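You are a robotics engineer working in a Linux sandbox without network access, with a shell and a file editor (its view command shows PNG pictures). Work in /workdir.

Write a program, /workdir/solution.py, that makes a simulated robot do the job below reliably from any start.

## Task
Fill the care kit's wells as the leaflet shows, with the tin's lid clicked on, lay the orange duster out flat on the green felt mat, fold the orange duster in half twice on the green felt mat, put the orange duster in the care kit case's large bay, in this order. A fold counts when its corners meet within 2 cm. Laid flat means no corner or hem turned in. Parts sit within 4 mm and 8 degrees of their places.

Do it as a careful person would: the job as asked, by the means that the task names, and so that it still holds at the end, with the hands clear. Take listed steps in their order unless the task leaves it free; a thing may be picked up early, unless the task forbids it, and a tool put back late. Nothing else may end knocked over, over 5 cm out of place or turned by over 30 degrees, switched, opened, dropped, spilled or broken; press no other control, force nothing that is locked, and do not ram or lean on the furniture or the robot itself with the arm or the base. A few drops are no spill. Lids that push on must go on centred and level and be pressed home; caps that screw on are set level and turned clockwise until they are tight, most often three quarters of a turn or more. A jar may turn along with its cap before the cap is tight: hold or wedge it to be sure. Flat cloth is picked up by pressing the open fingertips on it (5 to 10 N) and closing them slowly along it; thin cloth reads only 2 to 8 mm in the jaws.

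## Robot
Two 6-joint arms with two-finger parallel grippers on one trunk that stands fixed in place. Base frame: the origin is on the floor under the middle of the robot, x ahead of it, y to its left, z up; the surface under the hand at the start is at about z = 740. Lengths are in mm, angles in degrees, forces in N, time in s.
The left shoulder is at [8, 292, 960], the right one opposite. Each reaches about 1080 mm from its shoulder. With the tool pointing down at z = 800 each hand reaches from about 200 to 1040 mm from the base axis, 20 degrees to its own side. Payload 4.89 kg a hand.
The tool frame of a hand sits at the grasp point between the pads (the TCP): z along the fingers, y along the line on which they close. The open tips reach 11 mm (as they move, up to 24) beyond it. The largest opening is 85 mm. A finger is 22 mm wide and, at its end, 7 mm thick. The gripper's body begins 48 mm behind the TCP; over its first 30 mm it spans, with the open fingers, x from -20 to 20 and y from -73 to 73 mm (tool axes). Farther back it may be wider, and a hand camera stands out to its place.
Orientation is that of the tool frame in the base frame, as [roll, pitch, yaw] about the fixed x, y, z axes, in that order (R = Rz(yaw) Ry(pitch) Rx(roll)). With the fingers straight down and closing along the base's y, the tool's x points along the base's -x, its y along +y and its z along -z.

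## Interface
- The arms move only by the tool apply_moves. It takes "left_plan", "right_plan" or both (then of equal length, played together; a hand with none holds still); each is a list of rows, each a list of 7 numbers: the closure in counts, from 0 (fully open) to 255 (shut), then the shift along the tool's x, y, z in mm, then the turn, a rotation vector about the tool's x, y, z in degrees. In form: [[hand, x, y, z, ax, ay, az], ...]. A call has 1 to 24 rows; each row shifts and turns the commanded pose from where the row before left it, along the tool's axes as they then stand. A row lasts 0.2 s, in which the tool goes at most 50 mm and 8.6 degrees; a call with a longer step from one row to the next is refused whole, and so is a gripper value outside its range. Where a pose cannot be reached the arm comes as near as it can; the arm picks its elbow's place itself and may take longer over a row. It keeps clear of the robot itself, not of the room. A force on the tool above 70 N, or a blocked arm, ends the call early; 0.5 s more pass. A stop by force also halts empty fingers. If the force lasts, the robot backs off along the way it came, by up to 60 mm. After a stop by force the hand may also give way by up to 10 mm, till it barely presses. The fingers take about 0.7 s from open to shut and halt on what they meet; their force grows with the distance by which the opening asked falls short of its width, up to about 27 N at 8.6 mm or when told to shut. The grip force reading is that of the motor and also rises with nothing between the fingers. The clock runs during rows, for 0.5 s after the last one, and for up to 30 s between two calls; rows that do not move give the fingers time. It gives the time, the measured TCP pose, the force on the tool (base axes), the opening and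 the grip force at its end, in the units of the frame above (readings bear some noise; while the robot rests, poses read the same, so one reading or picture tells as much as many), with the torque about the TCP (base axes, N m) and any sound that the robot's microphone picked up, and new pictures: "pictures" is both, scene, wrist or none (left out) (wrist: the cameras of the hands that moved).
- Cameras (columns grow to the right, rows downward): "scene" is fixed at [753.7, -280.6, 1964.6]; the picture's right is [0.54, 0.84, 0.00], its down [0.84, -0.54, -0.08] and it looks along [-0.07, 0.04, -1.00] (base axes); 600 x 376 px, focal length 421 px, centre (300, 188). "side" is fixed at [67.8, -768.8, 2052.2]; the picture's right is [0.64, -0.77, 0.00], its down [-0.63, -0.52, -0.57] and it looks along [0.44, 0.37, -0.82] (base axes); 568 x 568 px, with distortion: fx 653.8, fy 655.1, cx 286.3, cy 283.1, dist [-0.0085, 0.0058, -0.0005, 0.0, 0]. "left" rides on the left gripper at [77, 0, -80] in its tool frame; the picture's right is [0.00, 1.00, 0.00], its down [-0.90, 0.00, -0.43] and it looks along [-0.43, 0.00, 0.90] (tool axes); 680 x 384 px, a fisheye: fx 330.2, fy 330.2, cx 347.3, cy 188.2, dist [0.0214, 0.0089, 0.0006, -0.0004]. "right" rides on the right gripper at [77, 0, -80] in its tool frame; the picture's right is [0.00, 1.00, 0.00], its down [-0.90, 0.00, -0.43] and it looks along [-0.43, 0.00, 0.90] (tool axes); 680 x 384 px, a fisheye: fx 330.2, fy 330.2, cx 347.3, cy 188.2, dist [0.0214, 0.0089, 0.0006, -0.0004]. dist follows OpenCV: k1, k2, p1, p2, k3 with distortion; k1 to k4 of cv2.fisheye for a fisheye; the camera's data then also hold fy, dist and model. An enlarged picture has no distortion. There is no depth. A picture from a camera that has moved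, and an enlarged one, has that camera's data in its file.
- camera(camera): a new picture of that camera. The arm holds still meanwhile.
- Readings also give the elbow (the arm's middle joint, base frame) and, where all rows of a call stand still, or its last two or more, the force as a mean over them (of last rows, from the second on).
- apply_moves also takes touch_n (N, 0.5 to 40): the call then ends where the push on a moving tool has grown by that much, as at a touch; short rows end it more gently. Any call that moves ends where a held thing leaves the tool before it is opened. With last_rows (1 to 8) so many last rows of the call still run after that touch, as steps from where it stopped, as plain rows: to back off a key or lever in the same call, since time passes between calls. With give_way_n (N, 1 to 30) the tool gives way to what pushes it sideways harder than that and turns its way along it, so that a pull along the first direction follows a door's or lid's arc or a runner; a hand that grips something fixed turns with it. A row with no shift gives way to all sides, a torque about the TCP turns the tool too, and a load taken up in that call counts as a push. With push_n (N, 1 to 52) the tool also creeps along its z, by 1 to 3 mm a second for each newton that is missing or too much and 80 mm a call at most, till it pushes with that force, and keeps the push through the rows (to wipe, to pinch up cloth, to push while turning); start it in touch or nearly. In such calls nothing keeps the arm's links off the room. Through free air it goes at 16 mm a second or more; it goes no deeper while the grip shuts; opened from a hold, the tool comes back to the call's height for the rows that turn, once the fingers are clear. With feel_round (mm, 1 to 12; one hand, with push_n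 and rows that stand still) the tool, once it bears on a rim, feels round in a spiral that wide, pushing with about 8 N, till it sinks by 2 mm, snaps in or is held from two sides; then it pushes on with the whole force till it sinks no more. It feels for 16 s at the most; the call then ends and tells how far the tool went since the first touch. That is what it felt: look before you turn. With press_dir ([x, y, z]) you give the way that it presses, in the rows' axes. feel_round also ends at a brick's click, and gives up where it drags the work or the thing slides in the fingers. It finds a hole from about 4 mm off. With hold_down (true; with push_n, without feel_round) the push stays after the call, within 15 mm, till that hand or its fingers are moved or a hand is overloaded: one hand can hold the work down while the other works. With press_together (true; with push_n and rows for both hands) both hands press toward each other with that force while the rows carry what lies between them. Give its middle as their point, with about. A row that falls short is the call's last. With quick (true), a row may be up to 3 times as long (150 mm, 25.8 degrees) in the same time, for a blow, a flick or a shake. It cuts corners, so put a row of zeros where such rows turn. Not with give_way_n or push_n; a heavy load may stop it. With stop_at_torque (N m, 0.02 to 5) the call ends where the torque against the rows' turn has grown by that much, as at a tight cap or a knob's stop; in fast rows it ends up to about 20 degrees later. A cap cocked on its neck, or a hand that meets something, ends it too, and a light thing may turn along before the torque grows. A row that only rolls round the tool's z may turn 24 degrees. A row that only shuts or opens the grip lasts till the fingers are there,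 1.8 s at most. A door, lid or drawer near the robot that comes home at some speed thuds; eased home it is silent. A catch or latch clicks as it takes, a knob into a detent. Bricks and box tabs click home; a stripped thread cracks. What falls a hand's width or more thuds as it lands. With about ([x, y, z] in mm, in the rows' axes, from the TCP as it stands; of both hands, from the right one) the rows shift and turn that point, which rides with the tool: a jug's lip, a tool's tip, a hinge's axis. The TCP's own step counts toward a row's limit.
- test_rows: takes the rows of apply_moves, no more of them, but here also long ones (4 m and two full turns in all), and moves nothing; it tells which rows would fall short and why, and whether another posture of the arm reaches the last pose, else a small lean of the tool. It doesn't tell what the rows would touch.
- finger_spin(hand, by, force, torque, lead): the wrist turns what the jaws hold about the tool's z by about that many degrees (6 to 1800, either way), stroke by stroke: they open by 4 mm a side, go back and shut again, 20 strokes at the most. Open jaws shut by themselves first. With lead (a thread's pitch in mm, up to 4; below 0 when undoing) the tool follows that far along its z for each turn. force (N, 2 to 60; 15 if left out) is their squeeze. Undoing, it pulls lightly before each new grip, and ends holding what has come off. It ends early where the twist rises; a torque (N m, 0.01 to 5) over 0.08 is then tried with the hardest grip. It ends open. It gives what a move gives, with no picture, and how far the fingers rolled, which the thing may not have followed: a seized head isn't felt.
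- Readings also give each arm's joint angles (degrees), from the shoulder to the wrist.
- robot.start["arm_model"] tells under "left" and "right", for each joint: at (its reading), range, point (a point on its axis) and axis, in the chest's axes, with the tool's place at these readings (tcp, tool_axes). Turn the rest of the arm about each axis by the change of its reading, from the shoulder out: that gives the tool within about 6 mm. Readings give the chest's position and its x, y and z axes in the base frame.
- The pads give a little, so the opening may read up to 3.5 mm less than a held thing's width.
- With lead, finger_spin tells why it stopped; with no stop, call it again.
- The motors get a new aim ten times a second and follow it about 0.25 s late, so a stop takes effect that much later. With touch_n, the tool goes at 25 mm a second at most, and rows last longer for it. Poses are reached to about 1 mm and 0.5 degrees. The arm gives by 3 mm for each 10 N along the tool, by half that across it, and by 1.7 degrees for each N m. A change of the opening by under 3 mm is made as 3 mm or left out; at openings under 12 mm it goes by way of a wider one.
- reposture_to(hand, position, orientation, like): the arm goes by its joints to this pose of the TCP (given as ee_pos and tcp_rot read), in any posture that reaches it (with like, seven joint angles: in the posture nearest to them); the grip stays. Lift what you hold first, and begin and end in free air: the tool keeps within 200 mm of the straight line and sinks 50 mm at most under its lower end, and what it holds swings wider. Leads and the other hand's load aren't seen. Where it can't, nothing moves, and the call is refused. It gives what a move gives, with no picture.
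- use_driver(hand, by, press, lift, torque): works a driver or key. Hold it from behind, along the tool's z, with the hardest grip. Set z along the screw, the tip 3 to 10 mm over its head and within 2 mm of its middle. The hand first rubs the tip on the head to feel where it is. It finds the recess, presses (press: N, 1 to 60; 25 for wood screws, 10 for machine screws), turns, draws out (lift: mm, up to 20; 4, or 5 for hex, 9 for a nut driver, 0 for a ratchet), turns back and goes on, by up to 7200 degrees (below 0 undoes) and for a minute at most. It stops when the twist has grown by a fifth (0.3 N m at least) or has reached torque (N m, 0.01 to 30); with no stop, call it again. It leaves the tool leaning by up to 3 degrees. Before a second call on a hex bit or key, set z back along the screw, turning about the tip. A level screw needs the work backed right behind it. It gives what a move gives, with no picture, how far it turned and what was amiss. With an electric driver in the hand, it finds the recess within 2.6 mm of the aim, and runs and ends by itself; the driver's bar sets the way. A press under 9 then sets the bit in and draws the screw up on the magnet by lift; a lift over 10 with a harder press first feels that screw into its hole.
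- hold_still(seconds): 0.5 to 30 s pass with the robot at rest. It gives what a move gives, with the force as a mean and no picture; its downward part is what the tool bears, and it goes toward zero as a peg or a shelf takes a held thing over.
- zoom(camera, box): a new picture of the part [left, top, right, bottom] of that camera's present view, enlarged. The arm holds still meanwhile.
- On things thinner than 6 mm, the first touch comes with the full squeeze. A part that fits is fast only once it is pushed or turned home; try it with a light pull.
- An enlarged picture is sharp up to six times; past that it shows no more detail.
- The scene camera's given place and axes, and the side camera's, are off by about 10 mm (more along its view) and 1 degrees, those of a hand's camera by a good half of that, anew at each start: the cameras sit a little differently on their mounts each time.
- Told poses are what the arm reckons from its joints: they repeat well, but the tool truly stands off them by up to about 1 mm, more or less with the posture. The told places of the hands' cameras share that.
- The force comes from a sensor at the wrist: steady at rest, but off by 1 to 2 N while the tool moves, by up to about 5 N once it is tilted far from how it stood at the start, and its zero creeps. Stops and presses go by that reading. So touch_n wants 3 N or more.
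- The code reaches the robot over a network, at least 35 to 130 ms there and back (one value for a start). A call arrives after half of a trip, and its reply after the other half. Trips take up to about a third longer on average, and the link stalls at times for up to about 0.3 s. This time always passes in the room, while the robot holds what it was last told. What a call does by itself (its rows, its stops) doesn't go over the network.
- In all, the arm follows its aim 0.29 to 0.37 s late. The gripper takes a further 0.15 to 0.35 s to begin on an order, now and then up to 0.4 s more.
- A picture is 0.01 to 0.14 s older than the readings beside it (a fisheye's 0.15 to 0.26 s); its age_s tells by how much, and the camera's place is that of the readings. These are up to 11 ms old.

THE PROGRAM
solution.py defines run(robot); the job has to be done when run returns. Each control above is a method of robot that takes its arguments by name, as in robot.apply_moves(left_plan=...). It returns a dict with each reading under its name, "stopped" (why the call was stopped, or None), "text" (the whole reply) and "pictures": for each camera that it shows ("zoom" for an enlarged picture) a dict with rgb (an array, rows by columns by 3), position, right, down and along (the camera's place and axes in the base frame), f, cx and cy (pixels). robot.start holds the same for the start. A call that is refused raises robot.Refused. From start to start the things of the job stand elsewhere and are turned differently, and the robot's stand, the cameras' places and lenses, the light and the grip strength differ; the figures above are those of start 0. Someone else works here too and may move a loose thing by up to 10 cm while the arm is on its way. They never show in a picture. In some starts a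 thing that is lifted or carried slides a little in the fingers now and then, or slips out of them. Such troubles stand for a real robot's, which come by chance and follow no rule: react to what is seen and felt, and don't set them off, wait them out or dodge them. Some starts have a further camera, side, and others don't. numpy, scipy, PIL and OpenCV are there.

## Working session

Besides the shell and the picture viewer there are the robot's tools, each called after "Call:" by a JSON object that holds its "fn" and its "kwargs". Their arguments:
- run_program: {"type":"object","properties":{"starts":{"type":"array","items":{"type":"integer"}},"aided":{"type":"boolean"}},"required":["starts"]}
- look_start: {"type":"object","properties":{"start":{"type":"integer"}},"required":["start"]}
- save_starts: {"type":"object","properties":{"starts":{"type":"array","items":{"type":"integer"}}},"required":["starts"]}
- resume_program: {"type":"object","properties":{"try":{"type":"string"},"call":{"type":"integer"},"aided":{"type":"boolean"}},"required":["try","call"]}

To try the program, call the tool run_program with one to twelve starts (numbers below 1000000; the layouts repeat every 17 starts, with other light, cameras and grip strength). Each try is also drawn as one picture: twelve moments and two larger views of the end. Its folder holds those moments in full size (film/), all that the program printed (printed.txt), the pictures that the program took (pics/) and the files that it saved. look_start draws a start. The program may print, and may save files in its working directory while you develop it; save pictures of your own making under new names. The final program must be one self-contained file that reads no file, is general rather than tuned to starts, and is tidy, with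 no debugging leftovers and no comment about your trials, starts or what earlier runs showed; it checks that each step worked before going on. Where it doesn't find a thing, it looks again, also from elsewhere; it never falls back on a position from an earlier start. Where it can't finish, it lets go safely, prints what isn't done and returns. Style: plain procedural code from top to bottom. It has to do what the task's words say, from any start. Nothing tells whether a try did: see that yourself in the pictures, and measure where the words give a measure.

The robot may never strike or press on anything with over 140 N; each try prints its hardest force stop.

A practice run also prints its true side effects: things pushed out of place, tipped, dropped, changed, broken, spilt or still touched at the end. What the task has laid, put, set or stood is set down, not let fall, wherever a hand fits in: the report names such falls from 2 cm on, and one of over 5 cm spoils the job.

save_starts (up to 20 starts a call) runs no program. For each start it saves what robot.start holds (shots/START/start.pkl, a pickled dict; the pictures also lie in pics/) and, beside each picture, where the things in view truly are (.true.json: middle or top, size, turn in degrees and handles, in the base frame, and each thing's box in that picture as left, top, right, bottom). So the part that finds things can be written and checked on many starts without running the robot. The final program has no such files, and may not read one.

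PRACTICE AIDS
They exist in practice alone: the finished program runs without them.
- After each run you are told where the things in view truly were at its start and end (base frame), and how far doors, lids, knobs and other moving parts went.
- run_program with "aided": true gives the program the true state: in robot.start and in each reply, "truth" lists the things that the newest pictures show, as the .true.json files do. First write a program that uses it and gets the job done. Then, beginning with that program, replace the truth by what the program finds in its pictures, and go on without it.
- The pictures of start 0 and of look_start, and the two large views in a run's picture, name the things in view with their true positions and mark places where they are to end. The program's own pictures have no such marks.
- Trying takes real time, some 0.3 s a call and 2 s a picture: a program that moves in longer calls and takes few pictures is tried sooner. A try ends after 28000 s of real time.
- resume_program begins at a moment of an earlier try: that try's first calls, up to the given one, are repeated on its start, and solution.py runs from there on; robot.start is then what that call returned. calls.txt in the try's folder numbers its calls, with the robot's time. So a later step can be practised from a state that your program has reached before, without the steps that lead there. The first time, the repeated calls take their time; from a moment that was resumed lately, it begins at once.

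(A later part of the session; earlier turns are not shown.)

```bash
cd /workdir/dev; cat p6_cloth.py; cat p8_fold.py
```

```text
# ---------------------------------------------------------------- handling the duster

def pinch_pose(hand, spot, yaw, wanted=0, opening=45):
    """The pose with both fingertips on this spot, pitched as wanted or as the arm needs; None where it can't reach."""
    for pitch in sorted(range(-40, 29, 2), key=lambda pitch: abs(pitch - wanted)):
        axes = down(yaw, pitch)
        tips = at_height(spot, MAT_TOP + 2 + 11 * abs(np.sin(np.radians(pitch)))) + np.clip(pitch / 2, -6, 6) * heading(yaw)
        point = tips - tip_length(opening) * axes[:, 2]
        if slack(hand, point + 30 * UP, axes) > 12:
            return (point, axes, pitch) if clearance(tips, axes, opening, W["in the way"]) > 4 else None
    return None


def tips_on(spot, axes, opening, up):
    """The pose with the fingertips, this far apart, so many mm over a spot of the mat."""
    return at_height(spot, MAT_TOP + up + 11 * abs(axes[2, 0])) - tip_length(opening) * axes[:, 2], axes


def work_jaws(openings, anchor=None, delay=0, **options):
    """Takes each hand's jaws through its openings. The finger that lies toward the anchor stays where it is.

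    With delay, the arm waits so many rows for the fingers, and sinks as their tips draw back."""
    plans = {}
    for hand, gaps in openings.items():
        toward = 0 if anchor is None else np.sign(anchor @ W["aim"][hand][1][:, 1])
        late = [gaps[0]] * delay + list(gaps)
        plans[hand + "_plan"] = [[counts(opening), 0, float(toward * (was - now) / 2), bool(delay) * (tip_length(was) - tip_length(now)), 0, 0, 0]
                                 for opening, was, now in zip(gaps[1:], late, late[1:])]
    W["reply"] = W["robot"].apply_moves(**plans, **options)
    for hand, gaps in openings.items():
        W["grip"][hand], W["aim"][hand] = counts(gaps[-1]), pose(hand)


def lift(hands, by, **options):
    points = {hand: W["aim"][hand][0] + by * UP for hand in hands}
    glide({hand: [(point, leant(hand, point, W["aim"][hand][1], 6))] for hand, point in points.items()}, **options)
    W["aim"].update({hand: pose(hand) for hand in hands})


def half_way_round(poses):
    """Poses on the way to these that keep the two hands well apart while the line between them turns."""
    now, then = (np.array([source[hand][0] for hand in HANDS]) for source in (W["aim"], poses))
    line = heading(bearing(now[0] - now[1]) + wrap(bearing(then[0] - then[1]) - bearing(now[0] - now[1])) / 2)
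    apart = max(290, np.linalg.norm(now[0] - now[1] + then[0] - then[1]) / 2)
    points = {hand: (now + then).mean(0) / 2 + SIDE[hand] * line * apart / 2 for hand in HANDS}
    return {hand: (point, reaching(hand, point, (yaw_of(hand) + yaw_and_lean(hand, *poses[hand])[0]) / 2))
            for hand, point in points.items()}


def hover(poses):
    """Brings the hands just over these poses. Tells whether they got there."""
    ways = {}
    for hand, (point, axes) in poses.items():
        away = point - poses.get(other(hand), (point,))[0]
        spread = unit(away) * np.clip(300 - np.linalg.norm(away), 0, 70) * (1 - unit(away)[0]) / 2
        ways[hand] = [(point + by, leant(hand, point + by, axes, spare))
                      for by, spare in ((spread + 125 * UP, 14), (40 * UP, 6), (12 * UP, 6))]
    if len(ways) > 1:
        first = half_way_round({hand: way[0] for hand, way in ways.items()})
        ways = {hand: [first[hand], *way] for hand, way in ways.items()}
    return not glide(ways, step=40, within=10)


def touch_down(hands):
    for hand in hands:
        shift(hand, -24 * UP, step=4, touch_n=4)


def gather(openings, anchor, newtons):
    """Presses the open fingertips on the cloth and closes them slowly along it. Tells whether each hand has some."""
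    for _ in range(3):
        widest = max(openings.values())
        closing = (widest, widest, *np.arange(widest, 11, -6), 0, 0, 0, 0)
        work_jaws({hand: np.minimum(closing, opening) for hand, opening in openings.items()}, anchor, push_n=newtons)
        if not W["reply"]["stopped"]:
            break
        note("gather stopped")
        openings = {hand: gap(hand) for hand in openings}
    note("gathered", *[(hand, (pose(hand)[0] - W["mat"]).round().tolist(), round(lean_of(pose(hand)[1]))) for hand in openings])
    lift(openings, 10, step=4)
    return all(gap(hand) > 0.7 for hand in openings)


def pinch(grips, anchor=None, opening=45):
    """Pinches up the cloth's top layer, at a spot, yaw and pitch for each hand. Tells whether each hand has cloth."""
    W["grip"].update({hand: counts(opening) for hand in grips})
    poses = {hand: pinch_pose(hand, *grip, opening)[:2] for hand, grip in grips.items()}
    if not hover(poses):
        return False
    touch_down(grips)
    return gather(dict.fromkeys(grips, opening), anchor, 7)


def stroke(hands, outward, length):
    """Pins the cloth with the inner fingertip, and strokes it outward with the other one."""
    touch_down(hands)
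    gaps = (12, 12, 12, *np.linspace(18, length, 12), length, length)
    work_jaws(dict.fromkeys(hands, gaps), -outward, 1, push_n=6)
    lift(hands, 60, step=20)


def layer_left(outward):
    """Whether cloth still lies on the mat where the right hand's outer finger has swept."""
    picture, (point, axes) = take("right"), pose("right")
    ahead, aside = np.meshgrid(np.arange(2, 17, 2), np.arange(13, 31, 2))
    cells = at_height(point + tip_length(0) * axes[:, 2], MAT_TOP) + ahead[..., None] * axes[:, 0] + aside[..., None] * outward
    cells[..., 2] = MAT_TOP + 1
    share = np.mean(sample(redness(picture), project(picture, cells)) > 0.06)
    note("caught", big("right"), share, np.degrees(np.arcsin(axes[2, 1]))); cl()
    return share > 0.1


def load_on_fingertips(hand):
    """The force on the hand, and its torque about the point between the fingertips, in N mm."""
    lever = tip_length(gap(hand)) * pose(hand)[1][:, 2]
    return np.array([force(hand), 1000 * vec(*W["reply"][hand + "_torque"]) - np.cross(lever, force(hand))])


def settle(hand, outward, free):
    """Rolls the pressing hand till both fingertips bear, the outer one a little more. Free is the load in the air."""
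    axis, roll = np.cross(UP, outward), 0.0
    for _ in range(6):
        rows = [[W["grip"][hand], 0, 0, 0, *(turn * W["aim"][hand][1].T @ axis).tolist()] for turn in (roll, 0, 0, 0, 0)]
        W["reply"] = W["robot"].apply_moves(**{hand + "_plan": rows}, about=[0, 0, tip_length(gap(hand))], push_n=12)
        W["aim"][hand] = pose(hand)
        push, torque = load_on_fingertips(hand) - free
        excess = -(torque @ axis) / (max(push[2], 4) * (gap(hand) / 2 + 3.5)) - 0.25
        note("settle", roll, np.degrees(np.arcsin(abs(pose(hand)[1][2, 1]))), excess + 0.25, push[2])
        if abs(excess) < 0.35:
            return
        roll = -0.8 * np.clip(excess, -1, 1)


def catch(grips, outward, layers):
    """Takes all the layers at an edge, with a point on it, tool axes and an opening for each hand.

    The inner finger pins the layers, and the outer one, rolled down onto the mat, sweeps their edge up against it."""
    for wider in (0, 6, 12):
        poses, openings = {}, {hand: grip[2] + wider for hand, grip in grips.items()}
        for hand, (edge, axes, _) in grips.items():
            W["grip"][hand] = counts(openings[hand])
            rolled = spin(np.cross(UP, outward), 0.7 + 0.52 * layers) @ axes
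            poses[hand] = tips_on(edge - (openings[hand] / 2 - 5 - wider / 3) * outward, rolled, openings[hand], 3)
        if not hover(poses):
            return False
        W["reply"] = W["robot"].hold_still(seconds=0.5)
        free = load_on_fingertips("right")
        touch_down(grips)
        settle("right", outward, free)
        if gather(openings, -outward, 12) and not layer_left(outward):
            lift(grips, 16, step=5)
            note("lifted")
            if gap("right") > layers:
                return True
            lift(grips, -8)
        stroke(grips, outward, openings["right"])
        note("CATCH AGAIN", big("right")); cl()
    return False


def let_go(hands, opening=45):
    """Opens the jaws and draws the hands back off the cloth."""
    work_jaws(dict.fromkeys(hands, np.linspace(0, opening, 4)))
    ways = {}
    for hand in hands:
        point, axes = W["aim"][hand]
        ways[hand] = [(point - 30 * axes[:, 2] + up * UP, axes) for up in (0, 40)]
    glide(ways, step=20)
    W["aim"].update({hand: pose(hand) for hand in hands})


def pair_of_hands():
    """The point between the two hands and how far apart they are."""
    left, right = (pose(hand)[0] for hand in HANDS)
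    return (left + right) / 2, np.linalg.norm((left - right)[:2])


def link_hands(yaw):
    """Notes how the hands stand in a pair across the heading yaw, so that they can be moved as one."""
    middle = pair_of_hands()[0]
    W["pair"] = vec(*middle, yaw, 0)
    W["link"] = {hand: (spin(UP, -yaw) @ (pose(hand)[0] - middle), spin(UP, -yaw) @ pose(hand)[1]) for hand in HANDS}
    return middle


def pair_pose(hand, middle, yaw, tilt):
    """A hand's pose in the pair when that stands across the heading yaw, the fingertips swung toward it by tilt."""
    turn = spin(heading(yaw + 90), -tilt) @ spin(UP, yaw)
    return middle + turn @ W["link"][hand][0], turn @ W["link"][hand][1]


def together(ways, **options):
    """Moves the pair of hands with its middle through the ways: a point, a yaw and a tilt each."""
    poses = {hand: [] for hand in HANDS}
    for middle, yaw, tilt in ways:
        last, W["pair"] = W["pair"], vec(*middle, yaw, tilt)
        for way, hand in itertools.product(np.linspace(last, W["pair"], 2 + int(abs(yaw - last[3]) / 16))[1:], HANDS):
            point, axes = pair_pose(hand, way[:3], *way[3:])
            poses[hand].append((point, leant(hand, point, axes)))
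    return glide(poses, within=25, **options)


def sweep(hand, points, yaw, pitch=0.0, **options):
    return glide({hand: [(point, reaching(hand, point, yaw, pitch)) for point in points]}, within=25, **options)


def move_duster_aside():
    """Peels the heap off the parts that it may cover, and lays it on the mat's far right quarter."""
    heap, W["in the way"] = W["duster"], obstacles()
    outside = heap[~on_mat(heap, -10)]
    covered = (outside if len(outside) > 30 else heap).mean(0)
    inset = MAT_HALF - np.abs(heap - W["mat"])[:, :2].max(1)
    depth = np.array([np.sum(np.linalg.norm(heap - cell, axis=1) < 22) for cell in heap]) / 95
    merit = np.minimum(inset, 75) + 150 * np.minimum(depth, 0.95) - 0.3 * np.linalg.norm(heap - covered, axis=1)
    for spot in heap[np.argsort(-merit)]:
        yaws = azimuth("right", spot) + vec(0, 30, -30, 60, -60, 90)
        yaws = [yaw for yaw in yaws if pinch_pose("right", spot, yaw, 0, 62)]
        if yaws:
            break
    else:
        return
    park("left", spot)
    pinch({"right": (spot, yaws[0], 0)}, opening=50)
    sweep("right", [at_height(spot, 800), at_height(covered, 880), at_height(covered, 1090)], yaws[0], step=20)
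    sweep("right", [beside_mat(-110, -40, 1090), beside_mat(-60, -40, 930), beside_mat(110, -40, 790)], yaws[0], step=35)
    set_jaws("right", 50)
    rise("right")


# ---------------------------------------------------------------- folding the duster and putting it away

def side_toward(corners, course):
    """The middle of the side that faces this heading, its outward direction, and the middle of the side across from it."""
    middles = (corners + np.roll(corners, -1, 0)) / 2
    side = np.argmax(middles @ heading(course))
    return middles[side], unit(np.cross(corners[(side + 1) % 4] - corners[side], UP)), middles[side - 2]


def fold_first(corners):
    """Lifts the duster by its middle line, and draws the two hanging halves down onto the mat, the fold toward the robot."""
    for course in (90, 130, 50):
        left, _, right = side_toward(corners, course)
        yaw = bearing(left - right) - 90
        grips = pair_grips([left - 14 * heading(yaw + 90), right + 14 * heading(yaw + 90)], yaw)
        if grips:
            break
    if not grips or not pinch(grips):
        return let_go(HANDS)
    middle, fold = link_hands(yaw), beside_mat(max(-152, 455 - W["mat"][0]), 42, 0)
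    ways = [(at_height(fold + (back, 0, 0), z), 0, tilt)
            for back, z, tilt in ((255, 915, 20), (245, 900, 20), (170, 872, 22), (70, 803, 33), (25, 778, 35), (0, 773, 35))]
    if (together([(at_height(middle, 800), yaw, 0), (at_height(middle, 915), yaw, 0), ways[0]], step=20, turn=6, rest=4)
            or together(ways[1:], step=15, rest=1)):
        return bring_back(HANDS)
    let_go(HANDS, 20)


def fold_second(corners):
    """Turns the doubled duster's right end over onto its left one, the right hand at the hems and the left at the fold."""
    end, outward, goal = side_toward(corners, -90)
    course, hemward = unit(goal - end), side_toward(corners, 0)[1]
    axes = {"left": down(bearing(hemward), 28), "right": down(bearing(-hemward), 2)}
    edge = {"left": end - 45 * hemward, "right": end + 53 * hemward}
    if not catch({hand: (edge[hand], axes[hand], opening) for hand, opening in zip(HANDS, (24, 50))}, outward, 2):
        return let_go(HANDS)
    length = np.linalg.norm(goal - end)
    held = {hand: (pose(hand)[0] + tip_length(0) * pose(hand)[1][:, 2] - edge[hand]) @ course for hand in HANDS}
    log("held", held)

    def stage(hand, along, up):
        point, _ = tips_on(edge[hand] + along * course + 2 * along / length * hemward, axes[hand], 0, up)
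        return point, leant(hand, point, axes[hand])

    arcs = {hand: [stage(hand, length / 2 + ahead * (length / 2 - held[hand] - 6), 8 + up * (length / 2 - held[hand]))
                   for ahead, up in ((-0.6, 0.5), (0, 0.8), (0.5, 0.6))] + [stage(hand, length - held[hand] - 20, 32)] for hand in HANDS}
    if glide(arcs, step=12, rest=2):
        return bring_back(HANDS)
    note("laid", big("right")); cl()
    work_jaws(dict.fromkeys(HANDS, (0, 20, 40, 50, 50)), -course)
    note("opened", big("right")); cl()
    glide({hand: [stage(hand, length - held[hand] + ahead, up) for ahead, up in ((25, 26), (35, 60), (35, 110))] for hand in HANDS},
          step=14)
    note("released", big("right")); cl()
    smooth("right", goal + 53 * hemward - 72 * course, course)
    note("stroked", big("right")); cl()


def put_in_bay(corners):
    """Takes the folded duster by an edge, and draws it over the case's rim into the large bay."""
    edge, outward, _ = side_toward(corners, 180)
    bay = case_point(*BAY[:2], FLOOR)
    course = min(W["case"][3] + vec(0, 180), key=lambda course: heading(course) @ (bay - W["base"]["right"]))
    last = nearest_yaw("right", bay, W["case"][3] - 90, 360)
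    last = last if abs(last - azimuth("right", bay)) < 155 else nearest_yaw("right", bay, last)
    first = nearest_yaw("right", edge, bearing(outward) + 90 * FLIP * np.sign(heading(course) @ heading(last + 90)), 360)
    pitch = (pinch_pose("right", edge, first) or (0, 0, 0))[2]

    def stage(tips, yaw, tilt=0):
        axes = leant("right", tips + tip_length(0) * UP, spin(heading(course + 90), tilt) @ down(yaw))
        return tips - tip_length(0) * axes[:, 2], axes

    def lay(*ways):
        return {"right": [stage(bay + ahead * heading(course) + up * UP, last, tilt) for ahead, up, tilt in ways]}

    park("left")
    if not catch({"right": (edge, down(first, pitch), 50)}, outward, 4):
        return let_go(["right"], 40)
    note("inner finger leads", heading(course) @ spin(UP, last - first) @ -outward)
    peel = [stage(edge - inward * outward + up * UP, first) for inward, up in ((55, 45), (115, 105), (115, 220))]
    if glide({"right": peel}, step=15) or glide(lay((-135, 220, 10), (-135, 125, 15)), step=25, rest=3):
        return bring_back(["right"])
    note("over bay", big("right")); cl()
    glide(lay((-128, 110, 15), (-65, 98, 18), (-10, 62, 25), (25, 32, 30), (42, 17, 30)), step=12, rest=1)
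    note("in bay", big("right")); cl()
    let_go(["right"], 20)


def duster_at_case():
    """The level cells in and about the large bay that the duster covers, and their outline; None where it isn't there."""
    bay = case_point(*BAY[:2], FLOOR + 8)
    rise("right", 960)
    W["grip"]["right"] = 0.0
    pictures = [look("right", at_height(bay, 960), azimuth("right", bay) + turn) for turn in (-40, 40)]
    cells = grid(bay, 210, 2.0)
    orange = top_view(pictures, cells, lambda picture: evidence(picture, "duster") > 0)[0] > 0.6
    labels, count = ndimage.label(ndimage.binary_opening(orange, iterations=3))
    sizes = np.bincount(labels[in_case(cells)], minlength=count + 1)[1:]
    note("bay", pictures[0], sizes); note("bay", pictures[1]); cl("end")
    if sizes.max(initial=0) < 400:
        return None
    covered = ndimage.binary_fill_holes(labels == 1 + sizes.argmax())
    return cells[covered], trace(covered, cells)


def is_quartered(corners, astray):
    """Whether this is the outline of the duster folded twice."""
    return astray < 14 and side_lengths(corners).min() > 115 and side_lengths(corners).max() < 152


def lies_in_bay(outline):
    """Whether this is the outline of the folded duster, spread out and wholly within the bay's walls."""
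    local = ((outline - W["case"][:3]) @ spin(UP, W["case"][3]))[:, :2] - BAY[:2]
    note("in bay?", local.min(0) + BAY[2:], BAY[2:] - local.max(0), np.sort(side_lengths(fit_corners(outline)[0])), fit_corners(outline)[1])
    return (np.abs(local) < vec(*BAY[2:]) + 5).all() and is_quartered(*fit_corners(outline))


def take_back(covered, attempt):
    """Brings a duster that has come down badly in or about the case back to the mat."""
    spots = covered[np.argsort(np.linalg.norm(covered - covered.mean(0) - 20 * heading(120 * attempt), axis=1))]
    for spot, turn in itertools.product(spots[:len(spots) // 2], (0, 90)):
        yaw = nearest_yaw("right", spot, W["case"][3] + turn)
        if grounded(spot)[2] < TABLE + FLOOR + 4 and pinch_pose("right", spot, yaw):
            return bring_back(["right"]) if pinch({"right": (spot, yaw, 0)}) else let_go(["right"])


def fold_and_stow():
    """Lays the duster flat, folds it twice and puts it away. What comes out badly is opened and done again."""
    for _ in range(TRIES):
        fold_first(lay_flat())
        corners, sides, astray = measure_duster()
        if astray > 11 or sides[0] < 128 or sides[1] > 146 or sides[2] < 260 or sides[3] > 286:
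            continue
        fold_second(corners)
        rise("right")
        if not fit_case(look_into_case(0)):
            find_case()
        corners, sides, astray = measure_duster()
        if not is_quartered(corners, astray - 20):
            continue
        put_in_bay(corners)
        found = duster_at_case()
        if found and lies_in_bay(found[1]) and not BACK_ANYWAY:
            return
        for attempt in range(BACKS):
            if found:
                take_back(found[0], attempt)
                note("taken back"); cl()
                found = duster_at_case()
    raise Unfinished("the duster doesn't get folded and put away")
```

```bash
cd /workdir/dev; cat p7_flat.py; cat e2.py; cat c1.py; cat f1.py; cat p9_main.py; cat dbg.py
```

```text
# ---------------------------------------------------------------- laying the duster flat

DUSTER, CELL, STEP = 270.0, 1.5, 3.0


def redness(picture):
    rgb = colours(picture)
    return (rgb[..., 0] - rgb[..., 1]) / (rgb.sum(-1) + 0.15)


def trace(covered, cells):
    """The outline of the covered cells, counter-clockwise at even steps."""
    border = max(cv2.findContours(covered.astype(np.uint8), cv2.RETR_EXTERNAL, cv2.CHAIN_APPROX_NONE)[0], key=len)[:, 0]
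    points = ndimage.gaussian_filter1d(cells[border[:, 1], border[:, 0]], 1, axis=0, mode="wrap")
    points = points if area(points) > 0 else points[::-1]
    along = np.concatenate([[0], np.cumsum(np.linalg.norm(np.diff(points, axis=0), axis=1))])
    return np.column_stack([np.interp(np.arange(0, along[-1], STEP), along, column) for column in points.T])


def outline_of(pictures, centre):
    """The duster's outline, counter-clockwise at even steps, and how creased it is just inside each point."""
    cells = grid(centre, (255, 300), CELL)
    views = [top_view([picture], cells, redness) for picture in pictures]
    palest, reddest = np.min([np.where(seen, value, 2) for value, seen in views], 0), np.max([value for value, _ in views], 0)
    least = np.where(on_mat(cells, -5) & (reddest > 0.17), -0.01, np.where(on_table(cells, 4), 0.06, 0.165))
    orange = np.where(in_case(cells, 25), reddest > 0.165, (palest > least) & (palest < 2))
    labels, count = ndimage.label(ndimage.binary_opening(orange & on_table(cells, -15), iterations=2))
    if not count:
        return None
    covered = ndimage.binary_fill_holes(labels == 1 + np.argmax(np.bincount(labels.ravel())[1:]))
    points = trace(covered, cells)
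    shade = [top_view([picture], cells, lambda picture: np.log(colours(picture)[..., 0] + 0.05))[0] for picture in pictures]
    inner = ndimage.binary_erosion(covered, iterations=4)
    slope = np.max([ndimage.gaussian_gradient_magnitude(one, 1) * ndimage.binary_erosion(seen, iterations=4)
                    for one, (_, seen) in zip(shade, views)], 0)
    creased = cv2.blur(np.clip(slope / 0.02 - 0.5, 0, 1) * inner, (41, 41)) / (cv2.blur(1.0 * inner, (41, 41)) + 1e-3)
    W['dbg'] = (cells, covered, slope, inner)
    return points, sample(creased.astype(np.float32), ((points - cells[0, 0]) / CELL)[:, 1::-1])


def area(points):
    return np.cross(points, np.roll(points, -1, 0))[:, 2].sum() / 2


def view_duster():
    """Looks down on the mat with both hands. Returns the duster's outline and its creases."""
    middle, span = pair_of_hands()
    points = {hand: at_height(middle + (pose(hand)[0] - middle) * max(1, 240 / span), max(CRUISE, pose(hand)[0][2]))
              for hand in HANDS}
    glide({hand: [(point, reaching(hand, point, yaw_of(hand)))] for hand, point in points.items()}, within=25)
    W["grip"].update(left=0.0, right=0.0)
    for ahead, left in ((-125, 0), (-60, 60), (-170, -40)):
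        points = {hand: beside_mat(ahead, left + SIDE[hand] * 115, 1050) for hand in HANDS}
        poses = {hand: (point, reaching(hand, point, 0)) for hand, point in points.items()}
        first = half_way_round(poses)
        glide({hand: [first[hand], poses[hand]] for hand in HANDS}, rest=1)
        pictures = [take(hand) for hand in HANDS]
        found = outline_of(pictures, beside_mat(0, 30, MAT_TOP + 3))
        if found is not None and area(found[0]) > 6000:
            show(pictures, *found)
            return found
    raise Unfinished("the duster isn't found")


def directions(vectors):
    return vectors / np.maximum(np.linalg.norm(vectors, axis=-1, keepdims=True), 1e-9)


def bends(outline, leg):
    """The inner angle at each point of the outline, over legs of so many steps, and the direction that halves it."""
    back, ahead = (directions(np.roll(outline, steps, 0) - outline) for steps in (leg, -leg))
    angle = np.degrees(np.arctan2(np.cross(ahead, back)[:, 2], np.sum(ahead * back, 1))) % 360
    return angle, np.cross(UP, directions(ahead - back))


def pinch_places(outline, creased):
    """For each point of the outline: how much it looks like a corner of one layer, where to pinch it, and the yaw."""
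    angle, inward = bends(outline, 14)
    merit = (1 - np.minimum(creased, 0.7)) / (1 + ((angle - 90) / 26) ** 2) / (1 + ((bends(outline, 6)[0] - 95) / 35) ** 2)
    spots = outline + inward * np.clip(12 + 21 / np.tan(np.radians(angle[:, None] / 2)), 12, 46)
    return merit, spots, np.degrees(np.arctan2(inward[:, 1], inward[:, 0]))


def hindrance(spots):
    """What speaks against pinching at these spots: the mat's edge, the table's, the case, or a miss there before."""
    missed = sum(np.linalg.norm((spots - miss)[..., :2], axis=-1) < 25 for miss in W["missed"])
    return -0.3 * ~on_mat(spots, -5) - 5 * ~on_table(spots, 24) - 5 * in_case(spots, 35) - missed


def reachable_yaw(hand, spot, yaw, later=0.0):
    """The yaw nearest to this one, either way round, at which the hand can pinch here and later turn by so much."""
    middle = azimuth(hand, spot)
    for change in (0, 180, -180, 15, -15, 30, -30):
        turned = middle + wrap(yaw - middle) + change
        if max(abs(turned - middle), abs(turned + later - middle)) < 160 and pinch_pose(hand, spot, turned):
            return turned
    return None


def pair_grips(spots, yaw, pitch=0):
    """The grips of two hands at these spots, closing along the heading yaw; None where the arms can't take them.

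    Where there is room, the right hand's camera is turned toward the left hand, away from the case."""
    for sides in ((1, 1), (1, -1)):
        grips, room = {}, np.linalg.norm(spots[0] - spots[1]) - 70 * (sides[1] > 0)
        for hand, spot, side in zip(HANDS, spots, sides):
            grips[hand] = (spot, yaw - 90 * side, pitch * side * SIDE[hand])
            found = pinch_pose(hand, *grips[hand])
            if found is None or abs(grips[hand][1] - azimuth(hand, found[0])) > 168:
                room = -999
                break
            room += 200 * np.sin(np.radians(found[2])) * side * SIDE[hand]
        if room > 150:
            return grips
    return None


def best_hem(outline, creased):
    """The straight stretch of the outline that is most like a whole hem: its merit, its inward direction and the grips."""
    corners, count, choices = pinch_places(outline, creased)[0], len(outline), []
    inner = np.tan(np.radians(np.clip(bends(outline, 14)[0], 45, 89.9)))
    inset = np.round(np.clip(13 + 45 / inner, 13, 42) / STEP).astype(int)
    for steps in range(48, min(104, count // 2)):
        indices = (np.arange(count)[:, None] + np.arange(steps + 1)) % count
        first, last = indices[:, 0], indices[:, -1]
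        chord = outline[last] - outline
        astray = np.abs(np.cross(directions(chord)[:, None], outline[indices] - outline[:, None])[..., 2]).max(1)
        inward = np.cross(UP, directions(outline[indices[:, -9]] - outline[indices[:, 8]]))
        spots = outline[np.column_stack([first + inset, last - inset[last]]) % count] + 31 * inward[:, None]
        merit = (corners + corners[last] - astray / 50 - creased[indices].mean(1) + hindrance(spots).sum(1)
                 - np.minimum(np.abs(np.linalg.norm(chord, axis=1) - 266) / 90, 0.6))
        fit = np.linalg.norm(spots[:, 1] - spots[:, 0], axis=1) > 90
        choices += [(merit[index], inward[index], spots[index]) for index in np.flatnonzero(fit)]
    for merit, inward, spots in sorted(choices, key=lambda choice: -choice[0])[:800]:
        for ordered in (spots, spots[::-1]):
            line = ordered[0] - ordered[1]
            yaw = wrap(bearing(line) - 90)
            grips = abs(yaw) < 97 and pair_grips(ordered, yaw, 12 * (np.linalg.norm(line) < 160))
            if grips:
                return merit, inward, grips
    return -9, None, None


def over_mat(*ways):
    return [(beside_mat(ahead, 35, z), 0, 0) for ahead, z in ways]


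def bring_back(hands):
    """Draws the duster onto the mat and lets it go there, after a move that was cut short."""
    note("BRING BACK")
    lift(hands, 1060 - W["aim"][hands[0]][0][2])
    for ahead, z in ((-150, 1060), (60, 790)):
        points = {hand: beside_mat(ahead, 35 + 80 * SIDE[hand] * (len(hands) - 1), z) for hand in hands}
        glide({hand: [(point, reaching(hand, point, yaw_of(hand)))] for hand, point in points.items()}, within=25)
    let_go(hands)


def area_ahead():
    """How much of the mat ahead of the hands the duster covers, in square mm."""
    cells = grid(beside_mat(33, 35, MAT_TOP + 3), (140, 200), 4.0)
    pictures = [take(hand) for hand in HANDS]
    note("ahead", 16 * np.sum((top_view(pictures, cells, redness)[0] > 0.06) & ~in_case(cells, 10))); cl()
    return 16 * np.sum((top_view(pictures, cells, redness)[0] > 0.06) & ~in_case(cells, 10))


def lay_by_hem(inward, grips):
    """Lifts the duster by a hem, pulls that taut, and draws each face over the mat in turn, which opens the other hem.

    If enough of it then lies on the mat to hold it there, it lets the held hem hang over the table's edge and slides
    the duster in, which opens that one too."""
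    if not pinch(grips, inward):
        W["missed"] += [grip[0] for grip in grips.values()]
        return let_go(HANDS)
    yaw, span = grips["left"][1] + 90, pair_of_hands()[1]
    middle = at_height(link_hands(yaw), 860) + 40 * inward
    ways = [(middle, yaw, 0), (at_height((middle + beside_mat(-100, 35, 0)) / 2, 1020), 0.7 * yaw, 0), *over_mat((-110, 1060))]
    if together(ways, step=35):
        return bring_back(HANDS)
    glide({hand: [(W["aim"][hand][0] + SIDE[hand] * vec(0, 330 - span, 0) / 2, W["aim"][hand][1])] for hand in HANDS},
          step=4, touch_n=3.5)
    taut = pair_of_hands()[1] - 6
    W["link"] = {hand: (vec(0, SIDE[hand] * taut / 2, 0), W["link"][hand][1]) for hand in HANDS}
    note("stretch", yaw, inward @ heading(yaw), span, taut)
    for ways in (over_mat((-265, 1060), (-265, 880)), over_mat((-200, 870), (100, 880), (170, 960), (180, 1040), (180, 1040)),
                 over_mat((-50, 810), (-140, 795), (-140, 795))):
        if together(ways, step=35):
            return bring_back(HANDS)
    long_enough = area_ahead() > 24000
    together(over_mat((-200, 785), (-255, 770)) if long_enough else over_mat((-150, 770)), step=35)
    let_go(HANDS)
    if long_enough:
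        outline = view_duster()[0]
        ahead, left, _ = (outline - W["mat"]).T
        slide(outline, vec(100 - np.percentile(ahead, 85), 28 - (left.min() + left.max()) / 2, 0))


def slide(outline, travel):
    """Presses on the duster's two leading corners and slides it along the mat. Going outward, the fingertips trail."""
    course = 90 * np.round(bearing(travel) / 90)
    outward = [heading(course + turn) for turn in (45, -45)]
    spots = [outline[np.argmax(outline @ way)] - 30 * way for way in outward]
    line = spots[0] - spots[1]
    if np.linalg.norm(line) < 130:
        return
    poses = {}
    for hand, spot in zip(HANDS, spots if line @ (-0.5, 1, 0) > 0 else spots[::-1]):
        W["grip"][hand] = counts(12)
        axes = leant(hand, at_height(spot + travel * (course == 0), 775), down(0, -15 * (course == 0)), 32 + 20 * (course != 0))
        poses[hand] = tips_on(spot, axes, 12, 2 + 9 * abs(axes[2, 1]))
    if hover(poses):
        touch_down(HANDS)
        glide({hand: [(point, axes)] * 2 + [(point + travel, axes)] for hand, (point, axes) in W["aim"].items()}, step=10, push_n=8)
        note("slid", travel, force("left"), force("right"), pose("left")[0] - W["mat"], pose("right")[0] - W["mat"])
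    lift(HANDS, 70, step=25)


def lay_by_corner(outline, creased):
    """Lifts the duster by its likeliest corner, so that it falls out of its folds, and draws it over the mat."""
    merits, spots, yaws = pinch_places(outline, creased)
    ways = [beside_mat(*way) for way in ((-265, 170, 1110), (-265, 170, 830), (-190, 125, 795), (55, -25, 785), (65, -30, 770))]
    hands = HANDS if np.linalg.norm((ways[0] - W["base"]["left"])[:2]) < 400 else HANDS[::-1]
    for index, hand in itertools.product(np.argsort(-merits - hindrance(spots)), hands):
        spot, yaw = spots[index], reachable_yaw(hand, spots[index], yaws[index])
        if yaw is not None:
            break
    note("corner", hand, merits[index])
    park(other(hand), spot)
    if not pinch({hand: (spot, yaw, 0)}):
        W["missed"].append(spot)
        return let_go([hand])
    inward, middle = heading(yaws[index]), azimuth(hand, W["mat"])
    course = middle + np.clip(wrap(-30 + yaw - yaws[index] - middle), -140, 140)
    if (sweep(hand, [at_height(spot + 30 * inward, 880), at_height(spot + 40 * inward, 1110)], yaw, step=35)
            or sweep(hand, ways[:1], course, rest=2) or sweep(hand, ways[1:], course, step=35)):
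        return bring_back([hand])
    let_go([hand])


def smooth(hand, spot, outward):
    """Irons the cloth with a fingertip from this spot outward. Tells whether the hand can reach there."""
    yaw = nearest_yaw(hand, spot, bearing(outward) + 90)
    ends = [pinch_pose(hand, spot + by * outward, yaw, 0, 12) for by in (0, 32)]
    found = all(ends) and pinch_pose(hand, spot, yaw, max(ends[0][2], ends[1][2], key=abs), 12)
    if found:
        park(other(hand), spot)
        W["grip"][hand] = counts(12)
        if hover({hand: tips_on(spot, spin(np.cross(UP, outward), 0.3) @ found[1], 12, 3)}):
            stroke([hand], outward, 72)
    return bool(found)


def smooth_corner(outline, corners):
    """Strokes the duster's bluntest corner open. Tells whether a hand can reach it."""
    gaps = np.linalg.norm(outline - corners[:, None], axis=2).min(1)
    outward = unit(corners[gaps.argmax()] - corners.mean(0))
    spot = corners[gaps.argmax()] - (2 * gaps.max() + 16) * outward
    note("smoothing", gaps)
    return smooth(max(HANDS, key=lambda hand: slack(hand, spot, down(0))), spot, outward)


def fit_corners(outline):
    """The corners of the four-sided figure that fits the outline, and how far the outline strays from it."""
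    box = cv2.boxPoints(cv2.minAreaRect(outline[:, :2].astype(np.float32)))
    corners = np.column_stack([box, np.full(4, outline[0, 2])])
    corners = corners if area(corners) > 0 else corners[::-1]
    for _ in range(3):
        sides = directions(np.roll(corners, -1, 0) - corners)
        offsets = np.cross(sides[:, None], outline - corners[:, None])[..., 2]
        lines = []
        for side in range(4):
            own = outline[np.abs(offsets).argmin(0) == side, :2]
            if len(own) < 5:
                return corners, 99.0
            dx, dy, x, y = cv2.fitLine(own.astype(np.float32), cv2.DIST_HUBER, 2, 0.01, 0.01).ravel()
            lines.append(np.cross((x, y, 1), (x + dx, y + dy, 1)))
        crossings = np.cross(np.roll(lines, 1, 0), lines)
        corners[:, :2] = crossings[:, :2] / (crossings[:, 2:] + 1e-9)
    missing = np.linalg.norm(outline - corners[:, None], axis=2).min(1)
    return corners, max(np.abs(offsets).min(0).max(), missing.max())


def side_lengths(corners):
    return np.linalg.norm(np.roll(corners, -1, 0) - corners, axis=1)


def measure_duster():
    """The duster's corners, its sides from the shortest to the longest, and how far it is from four-sided."""
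    corners, astray = fit_corners(view_duster()[0])
    note("measured", np.sort(side_lengths(corners)), astray)
    return corners, np.sort(side_lengths(corners)), astray


def lay_flat():
    """Works the duster till it lies open on the mat. Returns its corners."""
    W["missed"], W["in the way"], shares, strokes = [], obstacles(), [], 0
    for _ in range(ROUNDS):
        outline, creased = view_duster()
        corners, astray = fit_corners(outline)
        share, missed = area(outline) / DUSTER ** 2, len(W["missed"])
        note("flat?", share, side_lengths(corners), astray)
        play_room = MAT_HALF - 10 - np.ptp(corners, axis=0).max() / 2
        if side_lengths(corners).min() > DUSTER - 14 and astray < 28 and play_room > -4:
            if not on_mat(corners, 2).all():
                goal = W["mat"] + np.clip(vec(-35, 28, 0), -abs(play_room), abs(play_room))
                slide(outline, (goal - corners.mean(0)) * (1, 1, 0))
                continue
            if astray < (11 if strokes < 6 else 19):
                return corners
            strokes += 1
            if strokes % 3 and smooth_corner(outline, corners):
                continue
        merit, inward, grips = best_hem(outline, creased)
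        note("hem", merit)
        stuck = len(shares) > 2 and share < min(max(shares[:-2]) + 0.03, 0.6)
        if share > 0.3 and merit > -0.9 and not stuck and (shares or share > 0.45):
            lay_by_hem(inward, grips)
            shares.append(share)
        else:
            lay_by_corner(outline, creased)
            shares = [0.0]
        W["missed"] = W["missed"] if len(W["missed"]) > missed else []
    view_duster()
    raise Unfinished("the duster doesn't come to lie flat")
ROUNDS=10; TRIES=1; BACKS=0; FLIP=-1
SRC='/workdir/runs/056_start10'
OFF=12
def fold_second(corners):
    end, outward, goal = side_toward(corners, -90)
    course, hemward = unit(goal - end), side_toward(corners, 0)[1]
    axes, edge = down(bearing(hemward)), end + OFF * hemward
    park("left")
    if not catch({"right": (edge, axes, 46)}, outward, 2):
        return let_go(["right"])
    length = np.linalg.norm(goal - end)
    held = (pose("right")[0] + tip_length(0) * pose("right")[1][:, 2] - edge) @ course
    log('held',held)
    def stage(along, up):
        point, _ = tips_on(edge + along * course + 2 * along / length * hemward, axes, 0, up)
        return point, leant("right", point, axes)
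    arc = [stage(length / 2 + ahead * (length / 2 - held - 6), 8 + up * (length / 2 - held)) for ahead, up in ((-0.6, 0.5), (0, 0.8), (0.5, 0.6))]
    glide({"right": arc[:2]}, step=12); note("top", big("right")); cl()
    glide({"right": arc[2:] + [stage(length - held - 16, 32)]}, step=12, rest=2)
    note("laid", big("right")); cl()
    work_jaws({"right": (0, 20, 40, 50, 50)}, -course)
    glide({"right": [stage(length - held + ahead, up) for ahead, up in ((25, 26), (35, 60), (35, 110))]}, step=14)
    note("released", big("right")); cl()
    smooth("right", goal + 53 * hemward - 72 * course, course)
    note("stroked", big("right")); cl()
def run(robot):
    dbegin(robot); log('wall',time.strftime('%X'))
    try:
        W.update(pickle.load(open(SRC+'/W00.pkl','rb'))); W['in the way']=np.zeros((0,3)); W['missed']=[]
        corners,sides,astray=measure_duster()
        fold_second(corners)
        corners,sides,astray=measure_duster()
    except Unfinished as e: log('UNFINISHED',e)
    except Exception:
        import traceback; log(traceback.format_exc())
    log('wall',time.strftime('%X'))
ROUNDS=11; TRIES=1; BACKS=2; BACK_ANYWAY=False
import os
def variant(tag):
    for k in range(100):
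        try:
            os.mkdir(f'/workdir/dev/var/{tag}{k}'); return k
        except FileExistsError: pass
put0=put_in_bay
def put_in_bay(corners):
    global FLIP, BACK_ANYWAY
    k=variant('g'); FLIP=(1,-1,1)[k%3]; BACK_ANYWAY=k<4; log('EDGE FLIP',FLIP); put0(corners)
def run(robot):
    dbegin(robot); log('wall',time.strftime('%X'))
    try:
        find_things(robot)
        dump('W',{k:W[k] for k in('case','mount','gain','mat','mat place')})
        fold_and_stow()
        log('ALL DONE')
    except Unfinished as e: log('UNFINISHED',e)
    except Exception:
        import traceback; log(traceback.format_exc())
    log('wall',time.strftime('%X'))
ROUNDS=9; TRIES=2
def run(robot):
    dbegin(robot); log('wall',time.strftime('%X'))
    try:
        find_things(robot)
        for name in SHAPES: fill(name)
        log('KIT DONE',time.strftime('%X'), W['robot'].n, W['reply']['clock'])
        pickle.dump({k:v for k,v in W.items() if k in('mount','gain','case','filled','parts','clicks','tin','mat','mat place')},open('state.pkl','wb'))
        fold_and_stow()
        log('ALL DONE')
    except Unfinished as e: log('UNFINISHED',e)
    except Exception:
        import traceback; log(traceback.format_exc())
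    finally: pickle.dump(W.get('keep'),open('keep.pkl','wb'))
    log('wall',time.strftime('%X'))


# ---------------------------------------------------------------- the job

def find_things(robot):
    """Finds the mat and the case, and fits the hand cameras' mounts to them."""
    find_mat(robot)
    park("right")
    calibrate("left")
    park("left")
    pictures = calibrate("right")
    find_case()
    sights = [("mat", picture) for picture in pictures] + [("case", look_into_case(turn)) for turn in (0, -90, 90)]
    fit_outlines(sights, (7, 4, 2, 2), remount=True)


# ---- debug helpers
import time, pickle, json
from PIL import Image
T0=time.time()
LOG=open('log.txt','w')
def log(*a): print(*a,file=LOG,flush=True)
class Spy:
    def __init__(s,robot): s.r=robot; s.start=robot.start; s.Refused=robot.Refused; s.n=0; keep(robot.start)
    def __getattr__(s,name):
        f=getattr(s.r,name)
        def g(**k):
            r=f(**k); s.n+=1; keep(r); return r
        return g
def dump(tag,o): pickle.dump(o,open(f"{tag}{W.get('nsave',0):02d}.pkl",'wb'))
def truth(name): return W['truth'][name]
def keep(r):
    for t in r.get('truth') or []: W.setdefault('truth',{})[t['name']]=t
def dbegin(robot):
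    if 'arm_model' not in robot.start: robot.start['arm_model']=pickle.load(open('/workdir/shots/0/start.pkl','rb'))['arm_model']
    begin(Spy(robot))
    W['wide']={c:dict(p,camera=c) for c,p in robot.start['pictures'].items() if c not in HANDS and c!='zoom'}
def save(tag,im):
    W['nsave']=W.get('nsave',0)+1
    Image.fromarray(im).save(f"d{W['nsave']:02d}_{tag}.png")
def enlarge(camera, centre, half):
    whole = W["wide"][camera]
    pixels = project(whole, grid(centre, half, 2 * half).reshape(-1, 3))
    rows, columns = whole["rgb"].shape[:2]
    low, high = np.maximum(pixels.min(0), 0), np.minimum(pixels.max(0), (columns, rows))
    return take(camera, [*low, *high])
def snap(cam,tag,box=None):
    p=take(cam,box); save(tag,p['rgb']); return p
def topview(tag,cam='scene',half=260):
    c=np.array(truth('green felt mat')['top'])
    p=enlarge(cam,c,half)
    if cam!='scene': save(tag,p['rgb']); return p
    im=sample(p['rgb'],project(p,grid(c,half,1.25)))[::-1,::-1].copy()
    t=truth('orange duster')
    for i,k in enumerate(t['own_corners']):
        q=on_level(p,project(p,k),c[2])
        u,v=(half-(q[1]-c[1]))/1.25,(half-(q[0]-c[0]))/1.25
        cv2.putText(im,str(i),(int(u)-4,int(v)+4),0,0.4,(0,0,255),1)
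    save(tag,im); return p
def st(tag=''):
    r=W['reply']
    log(f"[{time.time()-T0:.0f}s/{r['clock']} #{W['robot'].n}] {tag}", (r['stopped'] or '')[:60], *[f"{h[0]}: {np.round(pose(h)[0],1)} gap {gap(h)} F {force(h)}" for h in HANDS])
def cl(tag=''):
    t=truth('orange duster'); c=np.array(t['own_corners'])
    log('   cloth',tag,c.astype(int).tolist(),'open',t['lies_open'],'top',t['top_z'],'sides',np.round(np.linalg.norm(c-np.roll(c,-1,0),axis=1)))
    return c
FULL=dict(tin='beeswax tin',lid='beeswax tin lid',brush='buffing brush',slicker='edge slicker',eraser='suede eraser',dauber='wool dauber',dye='leather dye bottle',oil='leather oil bottle')
np.set_printoptions(suppress=True,linewidth=200,precision=1)
def note(tag,*a):
    o=[]
    for x in a:
        if isinstance(x,dict): save(tag.replace(' ','')+('_'+a[0][:8] if isinstance(a[0],str) else ''),x['rgb']); dump('keep',(tag,str(a[0])[:9],{k:v for k,v in x.items() if k not in('likeness','evidence','fingers')},{k:W.get(k) for k in('case','hold','mount','gain','mat')},list(W['filled']),pose(x['camera']) if x['camera'] in HANDS else None))
        elif isinstance(x,np.ndarray) and x.ndim==3 and x.dtype==np.uint8: save(tag.replace(' ',''),x)
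        else: o.append(round(float(x),2) if isinstance(x,(float,np.floating)) else x)
    r=W['reply']; t=W.get('truth',{}).get(FULL.get(a[0]) if a and isinstance(a[0],str) else None)
    log(f"[{time.time()-T0:.0f}/{r['clock']:.0f} #{W['robot'].n}]",tag,*o,'|',(r['stopped'] or '')[:50],'| gap',gap('left'),gap('right'),*(['| true',t['centre'],t['yaw'],t['tilt']] if t and tag in('survey','inspect','hover','filled','hold','close','LOST','fallen','picked fallen') else []))
def show(pictures,outline,creased):
    cells,covered,slope,inner=W['dbg']
    im=top_view(pictures,cells,lambda p:p['rgb'][...,0])[0]
    rgb=np.dstack([top_view(pictures,cells,lambda p:colours(p)[...,k])[0] for k in range(3)])
    im=np.clip(rgb*255,0,255).astype(np.uint8).copy()
    def px(p): q=(np.array(p,float)-cells[0,0])/CELL; return (int(round(q[1])),int(round(q[0])))
    W.setdefault('missed',[]); m=pinch_places(outline,creased)[0]
    hm,side,grips=best_hem(outline,creased)
    for spot,yaw,_ in (grips or {}).values(): cv2.line(im,px(spot+22*heading(yaw+90)),px(spot-22*heading(yaw+90)),(0,255,255),2)
    for p,c in zip(outline,creased): cv2.circle(im,px(p),0,(255,255,255))
    t=W.get('truth',{}).get('orange duster')
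    if t:
        for k in t['own_corners']: cv2.circle(im,px(k),3,(0,0,255),1)
    im=im[::-1,::-1].copy()
    for i in range(len(m)):
        if m[i]>0.15 and m[i]>=m[np.arange(i-8,i+9)%len(m)].max():
            u,v=px(outline[i]); cv2.putText(im,f'{m[i]:.1f}',(im.shape[1]-u,im.shape[0]-v),0,0.45,(255,255,0),1)
    if t: cv2.putText(im,f"{t['lies_open']} a{area(outline)/270**2:.2f} h{hm:.1f} e{fit_corners(outline)[1]:.0f}",(5,330),0,0.6,(255,255,255),2)
    if W.get('offline'): return im
    save('top',im)
    dump('view',dict(pictures=[{k:v for k,v in p.items() if k not in('likeness','evidence','fingers')} for p in pictures],truth=t,W={k:W.get(k) for k in('case','mount','gain','mat')}))
    if t: cl()
def cl(tag=''):
    if 'orange duster' not in W.get('truth',{}): return
    t=truth('orange duster'); c=np.array(t['own_corners'])
    log('   cloth',tag,(c-W['mat']).astype(int).tolist(),'open',t['lies_open'],'top',t['top_z']-742,'sides',np.round(np.linalg.norm(c-np.roll(c,-1,0),axis=1)),'diag',np.round(np.linalg.norm(c[:2]-c[2:],axis=1)))
    return c
def crop(h): return take(h,[190,110,500,340])
def big(h): return take(h,[170,60,520,384])
```

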